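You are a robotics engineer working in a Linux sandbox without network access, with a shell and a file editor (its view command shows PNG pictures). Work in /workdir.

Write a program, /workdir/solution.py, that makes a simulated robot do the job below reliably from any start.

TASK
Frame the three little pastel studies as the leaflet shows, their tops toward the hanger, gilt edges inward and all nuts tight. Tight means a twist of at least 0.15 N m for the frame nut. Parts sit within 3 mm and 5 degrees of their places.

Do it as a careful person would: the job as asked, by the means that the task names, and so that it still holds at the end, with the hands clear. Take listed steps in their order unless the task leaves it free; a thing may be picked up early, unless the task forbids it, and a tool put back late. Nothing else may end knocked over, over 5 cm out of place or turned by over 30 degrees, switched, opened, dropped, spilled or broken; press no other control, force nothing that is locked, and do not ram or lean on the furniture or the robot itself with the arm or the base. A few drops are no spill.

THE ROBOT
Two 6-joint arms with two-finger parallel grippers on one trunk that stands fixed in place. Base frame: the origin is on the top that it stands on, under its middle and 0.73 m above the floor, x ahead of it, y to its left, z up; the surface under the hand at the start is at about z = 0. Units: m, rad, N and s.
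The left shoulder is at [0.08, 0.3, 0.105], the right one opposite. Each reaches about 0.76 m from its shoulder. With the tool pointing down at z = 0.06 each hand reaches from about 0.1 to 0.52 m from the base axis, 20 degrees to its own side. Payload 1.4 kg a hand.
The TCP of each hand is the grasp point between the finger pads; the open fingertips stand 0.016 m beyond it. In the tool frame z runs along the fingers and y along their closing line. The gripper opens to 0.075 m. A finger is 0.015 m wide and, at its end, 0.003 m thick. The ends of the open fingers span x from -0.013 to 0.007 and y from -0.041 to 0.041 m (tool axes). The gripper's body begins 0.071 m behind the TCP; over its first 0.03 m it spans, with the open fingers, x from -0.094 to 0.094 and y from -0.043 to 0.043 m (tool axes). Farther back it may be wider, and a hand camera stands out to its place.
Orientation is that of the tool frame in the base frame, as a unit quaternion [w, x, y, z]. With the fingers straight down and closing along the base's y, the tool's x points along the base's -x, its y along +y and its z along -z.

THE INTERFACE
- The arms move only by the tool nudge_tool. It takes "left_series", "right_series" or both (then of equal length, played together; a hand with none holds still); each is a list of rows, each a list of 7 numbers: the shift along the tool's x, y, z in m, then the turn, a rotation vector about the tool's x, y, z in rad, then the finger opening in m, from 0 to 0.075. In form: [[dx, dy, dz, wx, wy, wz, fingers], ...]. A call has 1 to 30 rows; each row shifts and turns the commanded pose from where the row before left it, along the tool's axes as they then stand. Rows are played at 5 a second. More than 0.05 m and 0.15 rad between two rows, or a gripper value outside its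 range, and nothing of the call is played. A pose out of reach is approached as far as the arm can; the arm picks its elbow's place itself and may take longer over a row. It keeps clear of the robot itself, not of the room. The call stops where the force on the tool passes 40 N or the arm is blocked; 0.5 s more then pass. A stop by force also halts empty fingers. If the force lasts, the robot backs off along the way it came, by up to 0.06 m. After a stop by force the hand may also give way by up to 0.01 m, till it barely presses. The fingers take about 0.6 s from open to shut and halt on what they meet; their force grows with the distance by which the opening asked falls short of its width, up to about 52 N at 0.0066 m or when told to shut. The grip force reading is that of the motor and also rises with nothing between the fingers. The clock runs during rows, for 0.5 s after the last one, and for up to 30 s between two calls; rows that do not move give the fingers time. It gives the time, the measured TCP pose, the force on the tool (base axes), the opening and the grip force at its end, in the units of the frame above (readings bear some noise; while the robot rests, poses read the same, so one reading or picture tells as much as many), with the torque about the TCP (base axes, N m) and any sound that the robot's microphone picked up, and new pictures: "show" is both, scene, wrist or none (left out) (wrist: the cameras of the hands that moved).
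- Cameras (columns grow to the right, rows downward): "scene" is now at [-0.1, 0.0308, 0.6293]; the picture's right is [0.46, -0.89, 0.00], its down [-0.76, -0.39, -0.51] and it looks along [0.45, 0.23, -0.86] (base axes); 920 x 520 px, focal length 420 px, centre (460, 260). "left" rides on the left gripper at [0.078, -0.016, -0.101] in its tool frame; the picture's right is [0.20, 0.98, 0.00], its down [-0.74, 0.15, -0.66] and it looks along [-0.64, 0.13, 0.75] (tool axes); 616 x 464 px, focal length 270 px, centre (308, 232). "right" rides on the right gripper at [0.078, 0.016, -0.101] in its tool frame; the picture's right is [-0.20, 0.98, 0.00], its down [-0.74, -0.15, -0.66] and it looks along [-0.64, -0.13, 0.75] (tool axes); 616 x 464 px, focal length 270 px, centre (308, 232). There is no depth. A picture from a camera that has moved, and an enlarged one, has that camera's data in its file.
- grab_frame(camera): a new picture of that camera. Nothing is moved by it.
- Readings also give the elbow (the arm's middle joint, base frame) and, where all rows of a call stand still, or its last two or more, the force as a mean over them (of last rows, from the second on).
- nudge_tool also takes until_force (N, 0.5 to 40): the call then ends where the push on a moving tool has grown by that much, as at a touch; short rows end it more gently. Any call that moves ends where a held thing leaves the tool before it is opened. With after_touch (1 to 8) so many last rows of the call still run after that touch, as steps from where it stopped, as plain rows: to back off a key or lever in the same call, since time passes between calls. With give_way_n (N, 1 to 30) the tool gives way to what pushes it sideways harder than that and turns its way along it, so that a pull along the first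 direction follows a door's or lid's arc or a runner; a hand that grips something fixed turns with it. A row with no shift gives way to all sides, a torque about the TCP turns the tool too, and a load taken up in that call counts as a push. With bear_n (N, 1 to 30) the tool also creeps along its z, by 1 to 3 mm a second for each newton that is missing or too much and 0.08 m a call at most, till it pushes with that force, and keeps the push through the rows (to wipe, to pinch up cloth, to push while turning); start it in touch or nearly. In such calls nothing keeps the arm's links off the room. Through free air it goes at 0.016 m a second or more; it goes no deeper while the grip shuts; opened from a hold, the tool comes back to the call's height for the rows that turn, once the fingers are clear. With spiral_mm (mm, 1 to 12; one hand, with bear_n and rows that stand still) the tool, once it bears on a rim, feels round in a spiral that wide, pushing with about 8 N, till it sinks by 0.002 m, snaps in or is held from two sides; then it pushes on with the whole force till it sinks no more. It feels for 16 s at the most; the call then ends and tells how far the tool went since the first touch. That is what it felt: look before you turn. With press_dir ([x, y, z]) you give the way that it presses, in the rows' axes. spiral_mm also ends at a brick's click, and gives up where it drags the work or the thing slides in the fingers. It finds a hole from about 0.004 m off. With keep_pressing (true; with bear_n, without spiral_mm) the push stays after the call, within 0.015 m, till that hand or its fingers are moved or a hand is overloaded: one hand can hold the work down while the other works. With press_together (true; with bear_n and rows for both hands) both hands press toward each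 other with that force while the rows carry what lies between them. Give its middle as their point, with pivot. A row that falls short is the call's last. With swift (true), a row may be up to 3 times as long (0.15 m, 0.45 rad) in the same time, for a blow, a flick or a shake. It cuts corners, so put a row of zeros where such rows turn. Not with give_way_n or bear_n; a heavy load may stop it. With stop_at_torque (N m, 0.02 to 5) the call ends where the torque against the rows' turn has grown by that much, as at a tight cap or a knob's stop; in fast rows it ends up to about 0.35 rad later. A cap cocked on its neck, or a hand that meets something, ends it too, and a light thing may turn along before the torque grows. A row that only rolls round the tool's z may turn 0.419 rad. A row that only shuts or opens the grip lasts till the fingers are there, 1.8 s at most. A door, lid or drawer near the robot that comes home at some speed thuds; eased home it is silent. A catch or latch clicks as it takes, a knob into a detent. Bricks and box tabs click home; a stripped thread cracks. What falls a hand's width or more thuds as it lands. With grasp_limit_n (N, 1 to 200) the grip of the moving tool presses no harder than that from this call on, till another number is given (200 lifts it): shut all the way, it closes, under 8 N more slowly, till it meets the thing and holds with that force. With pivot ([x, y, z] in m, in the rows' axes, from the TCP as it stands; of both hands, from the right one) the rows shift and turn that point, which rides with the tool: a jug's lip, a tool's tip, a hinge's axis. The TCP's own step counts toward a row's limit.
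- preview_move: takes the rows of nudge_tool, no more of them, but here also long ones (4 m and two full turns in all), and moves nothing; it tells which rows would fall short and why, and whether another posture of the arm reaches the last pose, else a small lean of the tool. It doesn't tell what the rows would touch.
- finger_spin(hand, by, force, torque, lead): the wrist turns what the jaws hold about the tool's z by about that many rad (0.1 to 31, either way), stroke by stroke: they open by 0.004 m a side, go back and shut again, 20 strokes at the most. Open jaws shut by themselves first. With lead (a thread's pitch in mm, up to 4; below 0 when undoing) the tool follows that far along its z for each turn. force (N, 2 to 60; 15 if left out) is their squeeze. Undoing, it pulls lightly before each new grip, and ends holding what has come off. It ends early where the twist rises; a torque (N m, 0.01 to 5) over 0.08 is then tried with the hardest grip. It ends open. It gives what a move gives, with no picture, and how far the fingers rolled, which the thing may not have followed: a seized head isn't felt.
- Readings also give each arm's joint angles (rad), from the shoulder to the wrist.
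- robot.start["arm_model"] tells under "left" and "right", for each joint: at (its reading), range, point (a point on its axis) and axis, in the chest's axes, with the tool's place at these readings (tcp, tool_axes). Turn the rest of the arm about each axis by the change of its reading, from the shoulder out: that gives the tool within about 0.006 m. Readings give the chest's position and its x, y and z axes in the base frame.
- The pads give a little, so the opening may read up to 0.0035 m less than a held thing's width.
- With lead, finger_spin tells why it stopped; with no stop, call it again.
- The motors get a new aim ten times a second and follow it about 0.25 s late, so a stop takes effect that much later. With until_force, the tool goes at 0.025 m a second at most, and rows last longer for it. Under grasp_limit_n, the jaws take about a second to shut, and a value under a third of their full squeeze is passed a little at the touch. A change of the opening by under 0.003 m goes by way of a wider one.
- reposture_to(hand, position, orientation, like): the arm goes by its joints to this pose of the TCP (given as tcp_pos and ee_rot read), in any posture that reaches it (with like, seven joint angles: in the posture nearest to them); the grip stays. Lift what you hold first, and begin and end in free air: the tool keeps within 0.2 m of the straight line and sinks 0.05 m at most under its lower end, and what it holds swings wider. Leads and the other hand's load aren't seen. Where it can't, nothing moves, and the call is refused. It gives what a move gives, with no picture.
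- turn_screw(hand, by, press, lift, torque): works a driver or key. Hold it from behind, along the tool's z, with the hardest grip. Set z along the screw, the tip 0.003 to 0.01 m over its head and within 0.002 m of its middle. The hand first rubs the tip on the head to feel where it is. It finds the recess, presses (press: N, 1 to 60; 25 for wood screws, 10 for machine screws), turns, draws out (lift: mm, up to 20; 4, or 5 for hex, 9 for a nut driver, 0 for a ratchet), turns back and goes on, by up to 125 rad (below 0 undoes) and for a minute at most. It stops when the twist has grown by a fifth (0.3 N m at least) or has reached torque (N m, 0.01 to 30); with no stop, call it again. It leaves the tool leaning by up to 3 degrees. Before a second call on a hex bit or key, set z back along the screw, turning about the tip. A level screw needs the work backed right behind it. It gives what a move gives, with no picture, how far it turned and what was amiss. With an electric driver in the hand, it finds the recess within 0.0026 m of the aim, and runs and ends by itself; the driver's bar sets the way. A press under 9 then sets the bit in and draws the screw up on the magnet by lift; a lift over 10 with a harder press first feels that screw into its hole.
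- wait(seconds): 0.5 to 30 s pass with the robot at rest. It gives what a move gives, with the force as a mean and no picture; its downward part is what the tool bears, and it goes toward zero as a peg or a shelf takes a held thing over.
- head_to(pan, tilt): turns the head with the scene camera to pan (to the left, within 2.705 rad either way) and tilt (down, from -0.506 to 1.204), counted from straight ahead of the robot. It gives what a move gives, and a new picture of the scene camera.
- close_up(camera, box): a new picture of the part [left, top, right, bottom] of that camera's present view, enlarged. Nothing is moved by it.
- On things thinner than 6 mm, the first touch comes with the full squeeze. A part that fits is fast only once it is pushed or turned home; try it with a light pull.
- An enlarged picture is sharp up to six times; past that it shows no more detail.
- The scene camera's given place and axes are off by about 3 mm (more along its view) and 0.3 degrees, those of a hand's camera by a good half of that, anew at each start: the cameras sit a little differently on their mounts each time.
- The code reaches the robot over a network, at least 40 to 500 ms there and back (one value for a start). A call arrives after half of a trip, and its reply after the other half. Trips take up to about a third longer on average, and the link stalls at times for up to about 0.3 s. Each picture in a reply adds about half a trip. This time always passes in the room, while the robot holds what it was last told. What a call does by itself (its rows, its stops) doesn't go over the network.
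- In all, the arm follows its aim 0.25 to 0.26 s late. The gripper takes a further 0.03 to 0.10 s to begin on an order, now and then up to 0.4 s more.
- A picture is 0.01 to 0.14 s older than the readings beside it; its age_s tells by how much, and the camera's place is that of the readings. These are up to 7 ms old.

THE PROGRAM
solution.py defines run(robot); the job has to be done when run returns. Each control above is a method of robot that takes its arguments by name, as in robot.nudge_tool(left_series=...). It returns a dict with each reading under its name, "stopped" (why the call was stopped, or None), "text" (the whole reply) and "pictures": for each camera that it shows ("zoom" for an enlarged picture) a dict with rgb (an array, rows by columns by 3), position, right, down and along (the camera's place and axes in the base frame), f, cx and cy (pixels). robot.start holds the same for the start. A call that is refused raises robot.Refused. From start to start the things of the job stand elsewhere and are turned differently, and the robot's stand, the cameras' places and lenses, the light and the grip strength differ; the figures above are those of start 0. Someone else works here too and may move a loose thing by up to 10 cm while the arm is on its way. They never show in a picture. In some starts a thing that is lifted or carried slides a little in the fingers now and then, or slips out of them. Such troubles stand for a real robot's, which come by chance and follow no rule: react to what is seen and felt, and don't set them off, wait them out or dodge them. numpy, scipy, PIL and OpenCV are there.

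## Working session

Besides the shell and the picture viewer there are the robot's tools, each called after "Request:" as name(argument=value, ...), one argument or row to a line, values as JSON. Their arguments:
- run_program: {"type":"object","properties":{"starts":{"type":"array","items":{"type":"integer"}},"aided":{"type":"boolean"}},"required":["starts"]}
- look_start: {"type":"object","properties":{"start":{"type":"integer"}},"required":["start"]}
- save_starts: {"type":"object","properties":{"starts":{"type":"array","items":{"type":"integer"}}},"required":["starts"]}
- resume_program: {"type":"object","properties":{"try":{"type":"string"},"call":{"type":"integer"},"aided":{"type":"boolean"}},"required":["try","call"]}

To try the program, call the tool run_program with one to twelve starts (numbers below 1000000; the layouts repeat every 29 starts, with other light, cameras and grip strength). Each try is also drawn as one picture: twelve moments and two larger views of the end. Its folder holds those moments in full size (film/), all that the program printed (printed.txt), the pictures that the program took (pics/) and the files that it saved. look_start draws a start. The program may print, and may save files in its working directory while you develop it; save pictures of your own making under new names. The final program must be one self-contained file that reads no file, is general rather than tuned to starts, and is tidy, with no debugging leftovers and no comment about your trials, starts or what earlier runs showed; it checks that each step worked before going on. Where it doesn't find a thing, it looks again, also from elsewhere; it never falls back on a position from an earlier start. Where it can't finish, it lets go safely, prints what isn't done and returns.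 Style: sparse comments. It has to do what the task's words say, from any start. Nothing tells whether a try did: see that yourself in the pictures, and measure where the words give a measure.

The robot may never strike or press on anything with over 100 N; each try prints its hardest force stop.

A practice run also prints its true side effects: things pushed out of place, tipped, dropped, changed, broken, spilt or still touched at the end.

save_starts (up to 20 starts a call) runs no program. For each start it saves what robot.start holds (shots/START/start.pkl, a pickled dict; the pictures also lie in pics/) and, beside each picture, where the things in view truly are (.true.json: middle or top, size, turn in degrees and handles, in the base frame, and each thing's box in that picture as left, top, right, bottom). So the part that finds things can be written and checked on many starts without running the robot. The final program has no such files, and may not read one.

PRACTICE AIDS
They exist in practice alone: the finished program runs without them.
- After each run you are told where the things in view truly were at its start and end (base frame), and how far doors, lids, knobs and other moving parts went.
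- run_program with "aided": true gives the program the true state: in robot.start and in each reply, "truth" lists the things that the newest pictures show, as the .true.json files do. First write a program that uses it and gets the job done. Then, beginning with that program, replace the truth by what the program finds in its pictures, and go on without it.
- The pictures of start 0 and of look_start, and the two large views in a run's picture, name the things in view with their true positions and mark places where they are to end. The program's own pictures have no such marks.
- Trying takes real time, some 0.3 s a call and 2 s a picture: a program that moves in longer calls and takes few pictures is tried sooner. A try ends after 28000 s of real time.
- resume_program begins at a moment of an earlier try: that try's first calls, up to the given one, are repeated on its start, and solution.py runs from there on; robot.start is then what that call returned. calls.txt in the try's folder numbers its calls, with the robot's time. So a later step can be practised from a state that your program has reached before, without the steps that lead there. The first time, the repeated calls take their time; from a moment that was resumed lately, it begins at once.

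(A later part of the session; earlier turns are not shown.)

```bash
cd /workdir; cat src/d_arm.py src/e_room.py src/f_find.py
```

```text
# ---------------------------------------------------------------- the arm's geometry

JOINTS = [0, 1, 3, 4, 5, 6]
# The robot keeps these balls round its hand (middle, radius) off its upper arm and its base.
KEEP_OUT = np.array([[85, -19, -106, 33], [-12, 46, -52, 40], [-24, -25, -57, 63], [-8, 37, 3, 35], [-2, -37, 0, 32]]) * MM
ARM_CORE, ARM_RADIUS = np.array([[-18, 0, -6], [-18, 0, 300]]) * MM, 40 * MM
BASE = np.array([[-100, -82, -100], [20, 82, 49]]) * MM


def spin(axis, a):
    """Rotations by the angles a about a coordinate axis."""
    a = np.asarray(a, float)
    i, j = (axis + 1) % 3, (axis + 2) % 3
    R = np.zeros(a.shape + (3, 3))
    R[..., axis, axis] = 1
    R[..., i, i] = R[..., j, j] = np.cos(a)
    R[..., j, i], R[..., i, j] = np.sin(a), -np.sin(a)
    return R


class Chain:
    """Closed-form kinematics, for one pose or for arrays of them."""

    def __init__(self, start):
        model = start['arm_model']['left']
        at, points = np.array(model['at'])[JOINTS], np.array(model['point'])[JOINTS]
        self.low, self.high = np.array(model['range'])[JOINTS].T
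        self.foot = np.r_[points[0, :2], points[1, 2]] + start['chest position']
        self.hip = norm(points[1, :2] - points[0, :2])
        self.upper, self.fore = norm(points[2] - points[1]), norm(points[3] - points[2])
        self.bend = np.arccos((points[3, 2] - points[2, 2]) / self.fore) - at[1] - at[2]
        link = spin(2, -at[0]) @ spin(1, at[1:4].sum()) @ UP
        self.wrist = (points[4] - points[3]) @ link
        self.hand = np.array(model['tool_axes']) @ (model['tcp'] - points[3] - self.wrist * link) * [1, 0, 1]

    def points(self, q):
        """Shoulder, elbow, wrist bend and wrist centre."""
        q = np.asarray(q, float)
        out = spin(2, -q[..., 0])[..., 0]
        slopes = (np.pi / 2 + 0 * q[..., 1], q[..., 1], q[..., 1] + q[..., 2] + self.bend, q[..., 1:4].sum(-1))
        links = [length * (np.sin(a)[..., None] * out + np.cos(a)[..., None] * UP)
                 for length, a in zip((self.hip, self.upper, self.fore, self.wrist), slopes)]
        return self.foot + np.cumsum(links, 0)

    def pose(self, q):
        q = np.asarray(q, float)
        M = np.zeros(q.shape[:-1] + (4, 4))
        R = spin(2, -q[..., 0]) @ spin(1, q[..., 1:4].sum(-1)) @ spin(0, np.pi / 2 - q[..., 4]) @ spin(2, -q[..., 5])
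        M[..., :3, :3], M[..., :3, 3], M[..., 3, 3] = R, self.points(q)[3] + R @ self.hand, 1
        return M

    def joints(self, M):
        """The angles for M, and by how much the arm could still stretch (below zero: out of reach)."""
        R = M[..., :3, :3]
        centre = M[..., :3, 3] - R @ self.hand - self.foot
        swing = np.arctan2(centre[..., 1], centre[..., 0])
        R = spin(2, -swing) @ R
        slope = np.arctan2(-R[..., 0, 2], -R[..., 2, 2]) + np.pi
        r = norm(centre[..., :2]) - self.hip - self.wrist * np.sin(slope)
        z = centre[..., 2] - self.wrist * np.cos(slope)
        far = np.hypot(r, z)
        elbow = np.arccos(np.clip((far ** 2 - self.upper ** 2 - self.fore ** 2) / (2 * self.upper * self.fore), -1, 1))
        lift = np.arctan2(r, z) - np.arctan2(self.fore * np.sin(elbow), self.upper + self.fore * np.cos(elbow))
        elbow = elbow - self.bend
        q = np.stack([-swing, lift, elbow, slope - lift - elbow, np.pi / 2 + np.arcsin(np.clip(R[..., 1, 2], -1, 1)),
                      -np.arctan2(R[..., 1, 0], R[..., 1, 1])], -1)
        return q, self.upper + self.fore - far

    def stretch(self, q):
        elbow = np.maximum(q[..., 2] + self.bend, 0)
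        return self.upper + self.fore - np.sqrt(self.upper ** 2 + self.fore ** 2 + 2 * self.upper * self.fore * np.cos(elbow))

    def within(self, q):
        """The nearest angles that keep off the stops and leave the elbow bent."""
        q = np.clip(q, self.low + 1 * DEG, self.high - 1 * DEG)
        q[2] = max(q[2], 10 * DEG - self.bend)
        return q

    def room(self, q):
        """The angle that is left to the nearest stop."""
        return np.minimum(q - self.low, self.high - q).min(-1)

    def self_room(self, q):
        """How far the hand keeps off the upper arm and the base."""
        X = spread_over(self.pose(q), KEEP_OUT[:, :3])
        by_arm = (X - self.points(q)[0][..., None, :]) @ spin(2, -q[..., 0]) @ spin(1, q[..., 1])
        by_base = X - self.foot * [1, 1, 0]
        room = np.minimum(norm(by_arm - np.clip(by_arm, *ARM_CORE)) - ARM_RADIUS, norm(by_base - np.clip(by_base, *BASE)))
        return (room - KEEP_OUT[:, 3]).min(-1)
# ---------------------------------------------------------------- clearances

def skin(solids, step):
    """Points spread over the faces of the solids."""
    points = []
    for solid in solids:
        for a, b, c in solid.corners[ConvexHull(solid.corners).simplices]:
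            n = int(max(norm(b - a), norm(c - a), norm(c - b)) / step * 1.5) + 1
            points += [a + ((b - a) * i + (c - a) * j) / n for i in range(n + 1) for j in range(n + 1 - i)]
    points = np.vstack([s.corners for s in solids] + [points])
    corners = sum(len(s.corners) for s in solids)
    first = np.unique(np.rint(points / step), axis=0, return_index=True)[1]
    return points[np.union1d(first, np.arange(corners))]


@functools.lru_cache(None)
def hand_skin(opening_mm):
    """The finger ends, and the rest of the hand."""
    wedges = skin(fingers(opening_mm * MM)[:2], 5 * MM)
    near = wedges[:, 2] > -15 * MM
    return wedges[near], np.vstack([wedges[~near][::2], skin(fingers(opening_mm * MM)[2:] + [PALM, LENS, STRUT, WRIST], 12 * MM)])


@functools.lru_cache(None)
def part_skin(shape):
    return skin(shape.solids, 8 * MM)


def spread_over(poses, X):
    """The points X as carried by each of the poses."""
    return X @ np.swapaxes(poses[..., :3, :3], -1, -2) + poses[..., None, :3, 3]


class Relief:
    """The height of everything on the table, widened by a small and by a large margin."""
    CELL, CORNER, SIZE = 2 * MM, np.array([-0.15, -0.35]), (620, 520)

    def __init__(self, bodies, foot=None):
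        top = np.full(self.SIZE, MAT, np.float32)
        for b in bodies:
            for solid in b.shape.solids:
                self.stamp(top, b.pose, solid)
        if foot is not None:
            self.stamp(top, flat(*foot[:2], 0), post(0, 0, 42, (0, 100), 12))
        disc = lambda n: cv2.getStructuringElement(cv2.MORPH_ELLIPSE, (n, n))
        self.fine, self.wide = cv2.dilate(top, disc(3)), cv2.dilate(top, disc(9))

    def stamp(self, top, pose, solid):
        corners = carry(pose, solid.corners)
        cells = np.rint((corners[:, :2] - self.CORNER) / self.CELL).astype(np.int32)
        low, high = np.maximum(cells.min(0), 0), np.minimum(cells.max(0) + 1, self.SIZE)
        if (high <= low).any():
            return
        mask = np.zeros(high - low, np.uint8)
        cv2.fillConvexPoly(mask, cv2.convexHull(np.ascontiguousarray((cells - low)[:, ::-1], np.int32)), 1)
        x, y = np.meshgrid(*(np.arange(low[k], high[k]) * self.CELL + self.CORNER[k] for k in (0, 1)), indexing='ij')
        height = np.full(mask.shape, corners[:, 2].max())
        for n, d in zip(solid.planes[:, :3] @ pose[:3, :3].T, solid.planes[:, 3]):
            if n[2] > 0.3:
                height = np.minimum(height, (n @ pose[:3, 3] - d - n[0] * x - n[1] * y) / n[2])
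        area = top[low[0]:high[0], low[1]:high[1]]
        np.maximum(area, height * mask, out=area, casting='unsafe')

    def above(self, X, wide=True):
        """How far the lowest of the points X (last but one axis) is over the relief."""
        cells = np.clip(((X[..., :2] - self.CORNER) / self.CELL + 0.5).astype(int), 0, np.array(self.SIZE) - 1)
        return (X[..., 2] - (self.wide if wide else self.fine)[cells[..., 0], cells[..., 1]]).min(-1)

    def hand(self, poses, opening):
        """The clearances of the finger ends and of the rest of the hand."""
        tips, rest = hand_skin(int(round(opening / MM)))
        return self.above(spread_over(poses, tips), False), self.above(spread_over(poses, rest))
# ---------------------------------------------------------------- finding parts anywhere on the table

# Mean colours of each study in five bands from its top down, in percent of the back's white.
PAINTINGS = {'hill': [[64, 74, 96], [73, 77, 92], [59, 62, 65], [77, 79, 56], [80, 80, 56]],
             'birch': [[100, 84, 54], [101, 84, 52], [80, 72, 56], [69, 62, 56], [80, 57, 42]],
             'pear': [[50, 43, 54], [50, 44, 54], [63, 61, 50], [89, 90, 78], [95, 94, 100]]}
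BANDS = np.array([[[x, y, 15] for x in (-18, -6, 6, 18)] for y in (-34, -17, 0, 17, 34)]) * MM
TABLE = (0.06, 0.9), (-0.18, 0.44)


class Overhead:
    """The views as seen from straight above, level by level."""
    CELL, TURNS, PAD = 2 * MM, 16, 140

    def __init__(self, views, bodies):
        self.views, self.levels, self.maps = views, {}, {}
        self.axes = [np.arange(a, b, self.CELL) for a, b in TABLE]
        self.grid = np.stack(np.meshgrid(*self.axes, indexing='ij'), -1)
        self.bodies = bodies

    def level(self, z):
        """Colours on the plane at height z, and where they are known."""
        if z not in self.levels:
            X = np.dstack([self.grid, np.full(self.grid.shape[:2], z)])
            rgb, known = np.zeros(X.shape, np.float32), np.zeros(X.shape[:2], bool)
            for view in sorted(self.views, key=lambda v: -v.f):
                new = view.inside(X) & ~known
                rgb[new] = np.mean([view.colours(view.project(X + [a, b, 0])) for a in both(0.5 * MM)
                                    for b in both(0.5 * MM)], 0)[new]
                known |= new
            coarse = X[::2, ::2].reshape(-1, 3)
            open_ = np.any([v.clear(coarse, self.bodies) for v in self.views], 0).reshape(X[::2, ::2].shape[:2])
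            self.levels[z] = rgb, known & open_.repeat(2, 0).repeat(2, 1)[:len(X), :X.shape[1]]
        return self.levels[z]

    def edges(self, z, colour, k):
        """Per cell, 0 to 100: how clearly colour rises near it in the direction k."""
        key = z, tuple(colour), k
        if key not in self.maps:
            rgb, known = self.level(z)
            tone, a = rgb @ colour.astype(np.float32), k * 2 * np.pi / self.TURNS
            gx, gy = np.gradient(tone)
            rise = np.maximum(gx * np.cos(a) + gy * np.sin(a) - 0.8 * np.abs(gy * np.cos(a) - gx * np.sin(a)), 0)
            near = cv2.dilate(np.where(known, 100 * rise / (rise + 6), 0).astype(np.uint8), np.ones((3, 3)))
            self.maps[key] = np.pad(np.where(known, near, 25), self.PAD)
        return self.maps[key]

    def window(self, padded, p):
        i, j = np.rint(p[:2] / self.CELL).astype(int) + self.PAD
        return padded[i:i + self.grid.shape[0], j:j + self.grid.shape[1]]

    def edge_score(self, shape, z, yaw):
        use = shape.colour.any(1) & (np.abs(shape.along[:, 2]) < 0.1) & (shape.n1[:, 2] + shape.n2[:, 2] >= 0)
        use &= (shape.p[:, 2] > 3.5 * MM) | (shape is GLAZING) | (shape is LEAFLET)
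        index = np.flatnonzero(use)
        R, total = about_z(yaw), np.zeros(self.grid.shape[:2], np.float32)
        index = index[::len(index) // 90 + 1]
        for i in index:
            inward = R @ shape.inward[i]
            k = int(round(np.arctan2(inward[1], inward[0]) / (2 * np.pi) * self.TURNS)) % self.TURNS
            total += self.window(self.edges(round(z + shape.p[i, 2], 3), shape.colour[i], k), R @ shape.p[i])
        return total / len(index) / 100

    def paint_score(self, name, white, z, yaw):
        key = 'paint', z
        if key not in self.maps:
            rgb = cv2.GaussianBlur(self.level(round(z + STUDY.size[2], 3))[0], (0, 0), 2) * np.float32(100 / white)
            self.maps[key] = np.pad(rgb, ((self.PAD,) * 2, (self.PAD,) * 2, (0, 0)))
        misfit = 0
        for band, colour in zip(BANDS @ about_z(yaw).T, np.float32(PAINTINGS[name])):
            misfit = misfit + np.square(sum(self.window(self.maps[key], p) for p in band) / len(band) - colour)
        return 1 - np.sqrt(misfit.sum(2) / 15) / 30

    def peaks(self, score, z, step, turns, count):
        """The best poses by score(yaw), no two of them alike."""
        found = []
        for yaw in np.arange(0, turns, step):
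            s = score(yaw)
            i, j = np.nonzero((s == cv2.dilate(s, np.ones((7, 7)))) & (s > 0.3))
            found += [(s[i[k], j[k]], *self.grid[i[k], j[k]], yaw) for k in np.argsort(-s[i, j])[:count]]
        kept = []
        for s, x, y, yaw in sorted(found, reverse=True):
            if len(kept) < count and all(np.hypot(x - a, y - b) > 10 * MM or abs(wrap(yaw - c)) > 25 * DEG for a, b, c in kept):
                kept.append((x, y, yaw))
        return [flat(x, y, z, yaw) for x, y, yaw in kept]

    def guesses(self, body, z, white, count):
        shape = body.shape
        if shape is STUDY:
            return self.peaks(lambda yaw: self.paint_score(body.name, white, z, yaw), z, 10 * DEG, 2 * np.pi, count)
        turns = 0.01 if shape is NUT else np.pi if shape in (LONG_SPACER, SHORT_SPACER, GLAZING) else 2 * np.pi
        return self.peaks(lambda yaw: self.edge_score(shape, z, yaw), z, 8 * MM / shape.size[0], turns, count)


def colour_at(views, X, bodies):
    """The median colour of those points X that some view shows."""
    colours = [v.colours(v.project(X))[v.clear(X, bodies)] for v in views]
    colours = np.vstack(colours)
    return np.median(colours, 0) if len(colours) else None


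def overlap(a, b):
    """The share of the smaller body's skin that lies inside the other."""
    a, b = sorted((a, b), key=lambda body: body.shape.size.prod())
    X = carry(inv(b.pose) @ a.pose, part_skin(a.shape))
    return np.any([solid.distance(X) < 1 * MM for solid in b.shape.solids], 0).mean()


def merged(back, riders):
    """One shape for the back with the parts on it."""
    whole = Shape('back', *BACK.size / MM)
    places = [(b.shape, inv(back.pose) @ b.pose) for b in [back] + riders]
    whole.solids = [Solid(carry(M, solid.corners)) for shape, M in places if shape is not GLAZING for solid in shape.solids]
    for s, M in places:
        p, R = carry(M, s.p), M[:3, :3].T
        covered = np.any([solid.distance(p + 2 * MM * UP) < 0.5 * MM for solid in whole.solids], 0)
        whole.rows += list(np.c_[p, s.along @ R, s.inward @ R, s.colour, s.n1 @ R, s.n2 @ R, s.span, s.weight, s.flank][~covered])
    return whole.done()


def search(overhead, body, others, heights, white=None, count=8):
    """Poses of body that the views bear out, the most convincing first. Off its first height it may lie askew."""
    found = []
    for z in heights:
        for pose in overhead.guesses(body, z, white, count):
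            trial = Body(body.shape, pose, body.name)
            trial.askew = z != heights[0]
            if any(overlap(trial, b) > 0.3 for b in others):
                continue
            reach = (14 if body.shape in (STUDY, LEAFLET) or trial.askew else 6) * MM
            lift, lean = (5 * MM, 6 * DEG) if trial.askew else (1.5 * MM, 0.005 * DEG)
            fit(overhead.views, [trial], others + [trial], {trial: lying(reach / 2, reach / body.shape.size[0], lift, lean)},
                reach, 300)
            if trial.support > 0.6 and trial.seen > 0.12 * body.shape.weight.sum():
                found.append(trial)
    return sorted(found, key=lambda b: 0.05 * b.askew - b.support * b.seen / (b.seen + 10))
```

```bash
cd /workdir; cat src/g_hand.py src/h_bench.py
```

```text
# ---------------------------------------------------------------- knowing and moving the hand

class Trouble(Exception):
    pass


def gaps(A, B):
    """gap for arrays of poses that differ little."""
    R = B[..., :3, :3] @ np.swapaxes(A[..., :3, :3], -1, -2)
    skew = (R - np.swapaxes(R, -1, -2))[..., [2, 0, 1], [1, 2, 0]] / 2
    return np.concatenate([B[..., :3, 3] - A[..., :3, 3], skew], -1)


class Calibration:
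    """Learns where the hand truly is from its camera: joint offsets, a shift, and the camera's seat."""
    SIGMA = np.r_[np.array([1, 1.5, 1.5, 3.5, 3, 3]) * DEG, [20 * MM] * 3, [1.5 * MM] * 3, [0.2 * DEG] * 3]
    PLAY = np.array([0.3, 0.6, 1.3, 0.9, 0.5, 0.7]) * DEG

    def __init__(self, chain, q):
        self.chain, self.x = chain, np.zeros(15)
        self.looks, self.miss, self.shyness = [], np.zeros(6), 10 * MM
        self.learn(q, chain.pose(q), loose(2.5 * MM, 30 * DEG))

    def model(self, x, q):
        M = self.chain.pose(q + x[:6])
        M[..., :3, 3] += x[6:9]
        return M @ frame(turn(x[12:]), x[9:12])

    def slopes(self, q):
        M = self.model(self.x, q)
        return np.stack([gaps(M, self.model(self.x + step, q)) for step in np.eye(15) * 1e-5], -1) / 1e-5

    def learn(self, q, pose, cov):
        self.looks.append((q, pose, np.linalg.inv(cov + loose(0.6 * MM, 0.15 * DEG))))
        qs, poses, weights = (np.array(column) for column in zip(*self.looks))
        crowd = np.exp(-norm(qs[:, None] - qs) ** 2 / 0.01).sum(1)
        for _ in range(4):
            J, miss = self.slopes(qs), gaps(self.model(self.x, qs), poses)
            surprise = np.einsum('ni,nij,nj->n', miss, weights, miss)
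            W = weights / (crowd * np.sqrt(1 + surprise / 12))[:, None, None]
            self.cov = np.linalg.inv(np.einsum('nia,nij,njb->ab', J, W, J, optimize=True) + np.diag(self.SIGMA ** -2))
            self.x = self.x + self.cov @ (np.einsum('nia,nij,nj->a', J, W, miss, optimize=True) - self.x / self.SIGMA ** 2)
        self.miss = gap(self.model(self.x, q), pose)
        self.miss *= min(1, 6 * MM / max(norm(self.miss[:3]), 1e-9))

    def near_miss(self, q):
        """What the model missed at the last look, as far as it still holds at q."""
        return self.miss * np.exp(-norm(q - self.looks[-1][0]) ** 2 / 0.5)

    def pose(self, q):
        return moved(self.model(self.x, q), self.near_miss(q))

    def offsets(self, q):
        """By how much the true joint angles differ from those read."""
        return self.chain.joints(self.model(self.x, q))[0] - q

    def doubt(self, q):
        J = self.slopes(q)
        return 2 * J @ self.cov @ J.T + J[:, :6] * self.PLAY ** 2 @ J[:, :6].T + loose(1.2 * MM, 0.3 * DEG)

    def solve(self, M):
        M = M @ inv(frame(turn(self.x[12:]), self.x[9:12]))
        M[..., :3, 3] -= self.x[6:9]
        q, stretch = self.chain.joints(M)
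        return q - self.x[:6], np.minimum(stretch, self.chain.stretch(q - self.x[:6]))

    def joints(self, M):
        return self.solve(moved(M, -self.near_miss(self.solve(M)[0])))[0]

    def ease(self, M):
        """For poses M: 1 well within reach, 0 at its limit, below 0 beyond."""
        q, stretch = self.solve(M)
        room = np.minimum(self.chain.room(q), self.chain.room(q + self.x[:6]))
        limits = (room - 2.5 * DEG) / (12 * DEG), (stretch - 4 * MM) / (25 * MM), self.self_room(q) / (15 * MM)
        return np.minimum(np.min(limits, 0), 1)

    def self_room(self, q):
        return self.chain.self_room(q) - min(self.shyness, 19 * MM)


class Hand:
    """The left arm. Its poses are true ones; q are joint angles as the motors read them."""

    def __init__(self, robot):
        self.robot, self.chain = robot, Chain(robot.start)
        self.note(robot.start)
        self.rebase()
        self.body, self.opening = Body(None, self.command, 'hand'), 75 * MM
        self.calibration = Calibration(self.chain, self.q)
        self.lens = self.find_lens(robot.start['pictures']['left'])

    def find_lens(self, picture):
        """Where the camera truly sits on the hand, as its picture of the open fingers tells."""
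        given = inv(self.pose) @ camera_pose(picture)
        seat, outline = Body(None, given), Body(make_finger_outline(), np.eye(4))
        fit([View(picture, seat)], [outline], [], {seat: loose(2.5 * MM, 0.1 * DEG)}, 9 * MM, 1500)
        return seat.pose if outline.support > 0.75 else given

    @property
    def pose(self):
        return self.body.pose

    def note(self, reply):
        read = self.chain.pose(np.array(reply['left_joint angles'])[JOINTS])
        read[:3, 3] = reply['left_tcp_pos']
        self.q = self.chain.joints(read)[0]
        self.width, self.force = reply['left_grip_width'], np.array(reply['left_force'])
        self.torque = np.array(reply['left_ft_torque'])

    def update(self, reply):
        self.note(reply)
        self.body.pose = self.calibration.pose(self.q)
        return reply

    def play(self, path, opening=None, step=35 * MM, still=0, **options):
        """Commands the joint angles of path one after the other; returns why it stopped, if it did."""
        if opening is not None:
            self.opening = float(np.clip(opening, 0, 75 * MM))
        aims, angle = [self.aim], 0.4 if options.get('swift') else 0.125
        for q, step in zip(path, np.broadcast_to(step, len(path))):
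            q = self.chain.within(q)
            line = np.linspace(aims[-1], q, 9)
            d = gaps(self.chain.pose(line[:-1]), self.chain.pose(line[1:]))
            count = int(8 * max(norm(d[:, :3]).max() / step, norm(d[:, 3:]).max() / min(angle, 40 * angle * step))) + 1
            # The joints' offsets follow a change of posture only slowly.
            count = max(count, min(int(np.abs(np.diff(self.calibration.offsets(line), axis=0)).max() * 8 / DEG), 25))
            aims += list(np.linspace(aims[-1], q, count + 1)[1:])
        aims += aims[-1:] * still
        for k in range(1, len(aims), 30):
            rows = []
            for self.aim in aims[k:k + 30]:
                M = inv(self.command) @ self.chain.pose(self.aim)
                row = np.r_[M[:3, 3], turn_of(M[:3, :3]), self.opening].round(4)
                self.command = self.command @ frame(turn(row[3:6]), row[:3])
                rows.append(row.tolist())
            reply = self.update(self.robot.nudge_tool(left_series=rows, **options))
            if reply['stopped'] or 'out of reach' in reply['text']:
                self.rebase()
                self.calibration.shyness += 3 * MM * ("robot's body" in reply['text'])
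                return reply['stopped'] or 'out of reach'

    def rebase(self):
        self.aim, self.command, self.trim = self.q, self.chain.pose(self.q), np.zeros(6)

    def must(self, path, opening=None, **options):
        stop = self.play(path, opening, **options)
        if stop:
            raise Trouble(f'the arm stopped: {stop}')

    def go(self, poses, opening=None, **options):
        self.must([self.calibration.joints(M) + self.trim for M in poses], opening, **options)

    def grip(self, opening, **options):
        self.must([], opening, still=1, **options)

    def settle(self, goal, marks, tolerance, rise=0.0, calls=9):
        """Sinks by rise onto goal in short steps, trimming the aim till the points marks (in the hand) are there."""
        for k in range(calls):
            left = max(rise - (k + 1) * 2 * MM, 0)
            q = self.calibration.joints(raised(goal, left))
            self.must([q + self.trim], step=10 * MM)
            self.trim = np.clip(self.trim + 0.6 * (q - self.q), -3 * DEG, 3 * DEG)
            miss = carry(self.pose, marks) - carry(goal, marks)
            if not left and norm(miss[:, :2]).max() < tolerance and np.abs(miss[:, 2]).max() < tolerance + 1 * MM:
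                break
        return norm(miss[:, :2]).max()

    def lumps(self):
        """What of the arm may stand in a camera's way."""
        q = self.q + self.calibration.x[:6]
        centres = self.chain.points(q)
        centres = np.vstack([centres, centres[3] - 0.08 * (spin(2, -q[0]) @ spin(1, q[1:4].sum()))[:, 0]])
        ball = np.vstack([np.eye(3), -np.eye(3), unit(np.array(list(itertools.product(both(1), repeat=3)), float))])
        links = [Solid(np.vstack([a + ra * ball, b + rb * ball])) for a, b, ra, rb in
                 zip(centres, centres[1:], (0.05, 0.065, 0.05, 0.04), (0.065, 0.05, 0.05, 0.04))]
        return [(self.body, fingers(self.width) + [PALM, LENS, STRUT, WRIST], 6 * MM), (Body(None, np.eye(4)), links, 0.01)]
# ---------------------------------------------------------------- keeping track of the table

KIT = [(BACK, '')] + [(shape, '') for shape in (LONG_SPACER, LONG_MOULDING, SHORT_MOULDING, SHORT_SPACER) for _ in range(2)]
KIT += [(STUDY, name) for name in PAINTINGS] + [(GLAZING, '')] + [(NUT, '')] * 4
HEAD_VIEWS = [(0.25, 0.85), (0.1, 0.75), (0.45, 0.95)]
SWAY = np.array([[0, 0, 0], [1, 0, 0], [-1, 0, 0], [0, 1, 0], [0, -1, 0], [0.7, 0.7, 0], [-0.7, -0.7, 0],
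                 [0.7, -0.7, 0], [-0.7, 0.7, 0], [0, 0, 0]])
WHITE_SPOTS = np.array([[x, y, BOARD] for x in (-108, -37, 37, 108) for y in range(-50, 51, 10)]) * MM


class Bench:
    """Where everything is, as the head's and the hand's camera tell."""

    def __init__(self, robot):
        self.robot, self.hand = robot, Hand(robot)
        self.parts = [Body(shape, None, name) for shape, name in KIT]
        self.back, self.leaflet, self.rest = self.parts[0], Body(LEAFLET, None), Body(REST, None)
        self.head = self.wide = self.white = self.held = self.area = None
        self.parking = np.r_[-1.0, self.hand.q[1:]]

    def known(self, without=()):
        return [b for b in self.parts + [self.leaflet, self.rest] if b.local is not None and b not in without]

    def spare(self):
        return [b for b in self.parts[1:] if not b.seated]

    def corners(self):
        return np.vstack([carry(b.pose, b.shape.corners) for b in self.parts])

    def riders(self, body):
        return [b for b in self.known() if b.rides(body)]

    def agreement(self, body):
        """The support of body with what rides on it, and the share of it that was seen."""
        support, seen = agreement(self.riders(body))
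        return support, seen / body.shape.weight.sum()

    def relief(self, *without):
        return Relief([b for b in self.known() if not any(b.rides(w) for w in without if w)], self.hand.chain.foot)

    def turn_head(self, pan, tilt):
        picture = self.robot.head_to(pan=pan, tilt=tilt)['pictures']['scene']
        self.head = Body(None, camera_pose(picture), 'head')
        self.wide = View(picture, self.head)

    def zoom(self, X, margin=12 * MM):
        """An enlarged picture of the points X by the head's camera."""
        uv = self.wide.project(np.vstack([X + margin * d for d in np.vstack([np.eye(3), -np.eye(3)])]))
        size = np.array(self.wide.rgb.shape[1::-1])
        half = size / 2 * np.clip((np.ptp(uv, axis=0) / size).max(), 1 / 6, 1)
        centre = np.clip((uv.min(0) + uv.max(0)) / 2, half, size - half)
        reply = self.robot.close_up(camera='scene', box=[int(v) for v in np.r_[centre - half, centre + half]])
        return View(reply['pictures']['zoom'], self.head, blockers=self.hand.lumps())

    def wrist_view(self, picture=None):
        picture = picture or self.robot.grab_frame(camera='left')['pictures']['left']
        hand = self.hand
        return View(picture, hand.body, hand.lens, [(hand.body, fingers(hand.width) + [PALM], 2 * MM)])

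    def tiles(self):
        (near, far), sides = TABLE
        cuts = np.linspace(near + 0.04, far - 0.02, 4)
        return [self.zoom(np.array([[x, y * 0.85, 0.02] for x in ends for y in sides])) for ends in zip(cuts, cuts[1:])]

    def find(self, views, wanted, rises=()):
        """Searches the whole table for the bodies wanted, also that much higher up; returns those that it doesn't find."""
        for b in wanted:
            b.parent = b.local = None
        overhead = Overhead(views, [b for b in [self.leaflet] if b.local is not None])
        for (shape, name), group in itertools.groupby(wanted, lambda b: (b.shape, b.name)):
            group = list(group)
            if shape is STUDY and self.white is None:
                continue
            heights = [MAT + REST.size[2] * (shape is GLAZING)] + [MAT + rise for rise in rises]
            for trial in search(overhead, group[0], self.known([self.rest]), heights, self.white, 6 + 2 * len(group)):
                foreign = self.area is not None and self.inside(trial.pose[:3, 3]) < -0.1
                if group and not foreign and all(overlap(trial, b) < 0.3 for b in self.known([self.rest])):
                    body = group.pop(0)
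                    body.askew = trial.askew or abs(trial.pose[2, 3] - heights[0]) > 2.5 * MM
                    body.pose = trial.pose
            if shape is BACK and not group:
                self.white = colour_at(views, carry(self.back.pose, WHITE_SPOTS), [])
        return [b for b in wanted if b.local is None]

    def strays(self, views):
        """Corrects the poses of the loose things; returns those that the views don't show near where they were."""
        things = [b for b in [self.back] + self.spare() if b.local is not None]
        before = [b.local for b in things]
        fit(views, self.known([self.leaflet]), self.known(), {b: lying(1.5 * MM, 0.7 * DEG) for b in things}, 4 * MM)
        for b, local in zip(things, before):
            support, share = self.agreement(b)
            if support < 0.75 or share < 0.2:
                b.local = local
        return [b for b in things if self.polish(b, views, 1.0) < 0.55]

    def survey_again(self):
        """With the arm out of the way, searches for whatever is lost or has moved."""
        for attempt, (pan, tilt) in enumerate(HEAD_VIEWS[:1] + HEAD_VIEWS[::-1]):
            if attempt:
                self.turn_head(pan, tilt)
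            views = self.tiles()
            if attempt:
                fit(views, self.known([self.leaflet]), self.known(), {self.head: loose(4 * MM, 0.35 * DEG)}, 12 * MM, 1000)
            strays = self.strays(views)
            if self.back in strays:
                whole = Body(merged(self.back, [b for b in self.parts if b.seated]), None)
                found = search(Overhead(views, [self.leaflet]), whole, [self.leaflet], [MAT])
                self.back.pose = flat(*found[0].pose[:2, 3], MAT, yaw_of(found[0].pose)) if found else self.back.pose
                strays = self.strays(views)
            lost = [b for b in self.spare() if b in strays or b.local is None]
            missing = self.find(views, lost, np.array([10, 20, 33, 47]) * MM) + [self.back] * (self.back in strays)
            for b in lost:
                if b.local is not None and not b.askew:
                    b.local[2, 3] = MAT + REST.size[2] * (b.shape is GLAZING)
                    self.refit(b, lying(3 * MM, 1 * DEG), views, 5 * MM)
                    self.polish(b, views)
            if not missing:
                return
        raise Trouble('not found: ' + ', '.join(b.name for b in missing))

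    def first_survey(self):
        start_q, start_view = self.hand.q, self.wrist_view(self.robot.start['pictures']['left'])
        self.hand.play([self.parking])
        for pan, tilt in HEAD_VIEWS:
            self.turn_head(pan, tilt)
            views = self.tiles()
            missing = self.find([self.wide], [self.leaflet]) + self.find(views, self.parts)
            if not missing:
                break
        else:
            raise Trouble('not found: ' + ', '.join(b.name for b in missing))
        for b in self.parts:
            b.local[2, 3], b.askew = MAT + REST.size[2] * (b.shape is GLAZING), False
        priors = {b: lying(6 * MM, 2 * DEG) for b in self.parts}
        fit(views, self.parts, self.known(), {self.head: loose(4 * MM, 0.35 * DEG), **priors}, 5 * MM)
        for b in self.parts:
            self.polish(b, views)
        fit([self.wide], [self.leaflet], [self.leaflet], {self.leaflet: lying(6 * MM, 1 * DEG)}, 12 * MM, 200)
        self.rest.pose = raised(next(b for b in self.parts if b.shape is GLAZING).pose, -REST.size[2])
        self.refit(self.rest, lying(4 * MM, 1.5 * DEG), views, 8 * MM)
        self.mark_area()
        q, self.hand.q = self.hand.q, start_q
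        self.look(views=[start_view])
        self.hand.q = q
        self.hand.body.pose = self.hand.calibration.pose(q)

    def mark_area(self):
        """The parts were laid out within a rectangle that is square to the leaflet; there is mat all over it."""
        axes = about_z(yaw_of(self.leaflet.pose))[:2, :2]
        corners = self.corners()[:, :2] @ axes
        self.area = axes, corners.min(0), corners.max(0)

    def inside(self, X):
        """How far the points X are within that rectangle."""
        axes, low, high = self.area
        return np.minimum(X[..., :2] @ axes - low, high - X[..., :2] @ axes).min(-1)

    def look(self, free=None, views=None):
        """Fits the hand, and the bodies in free {body: covariance}, to views; the first is by the hand's camera."""
        hand, free = self.hand, free or {}
        views = views or [self.wrist_view()]
        parts = self.known([self.leaflet])
        still = [b for b in parts if not b.rides(hand.body)]
        doubt = hand.calibration.doubt(hand.q)
        reach = min(3.5 * np.sqrt(doubt[:3, :3].trace() / 3 + doubt[3:, 3:].trace() * 0.003), 35 * MM)
        for way in SWAY:  # a lone nut is found only from nearby
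            hand.body.pose = hand.calibration.pose(hand.q)
            hand.body.pose = moved(hand.pose, views[0].pose[:3, :3] @ way * 9 * MM)
            cov = fit(views[:1], still, self.known(), {hand.body: doubt}, reach, int(reach / MM) ** 2 * 6)
            support, seen = agreement(still)
            if support > 0.75 or seen > 70:
                break
        if free:
            doubt = 25 * cov + loose(1 * MM, 0.3 * DEG)
            spread = max(np.sqrt(c[0, 0] + c[5, 5] * b.shape.size[0] ** 2 / 4) for b, c in free.items())
            reach = np.clip(2.5 * spread, 4 * MM, 30 * MM)
            cov = fit(views, parts, self.known(), {hand.body: doubt, **free}, reach, int(reach / MM) ** 2 * 10)
        support, seen = agreement(still)
        if support > 0.65 and seen > 25:
            hand.calibration.learn(hand.q, hand.pose, cov[:6, :6])
        hand.body.pose = hand.calibration.pose(hand.q)
        return support, cov

    def refit(self, body, doubt, views, reach):
        fit(views, self.riders(body), self.known(), {body: doubt}, reach, int(reach / MM) ** 2 * 10)

    def polish(self, body, views, unseen=0.0):
        """Tries farther off for a body that has matched poorly. Returns its support, or unseen if it is hidden."""
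        before, (support, share) = body.local, self.agreement(body)
        if support < 0.82:
            self.refit(body, lying(7 * MM, 2.5 * DEG), views, 16 * MM)
            better, shown = self.agreement(body)
            log('polish', body.name, '%.2f/%.2f -> %.2f/%.2f' % (support, share, better, shown), fd(gap(before, body.local)))
            if better > max(support + 0.08, 0.7) and shown > 0.15:
                return better
            body.local = before
        return support if share > 0.1 else unseen

    def study(self, body, doubt, unseen=0.0):
        """Fits body to pictures by both cameras; tells whether they bear it out."""
        views = [self.wrist_view(), self.zoom(carry(body.pose, body.shape.corners))]
        self.look({body: doubt}, views)
        return body is self.held or self.polish(body, views, unseen) > 0.55
```

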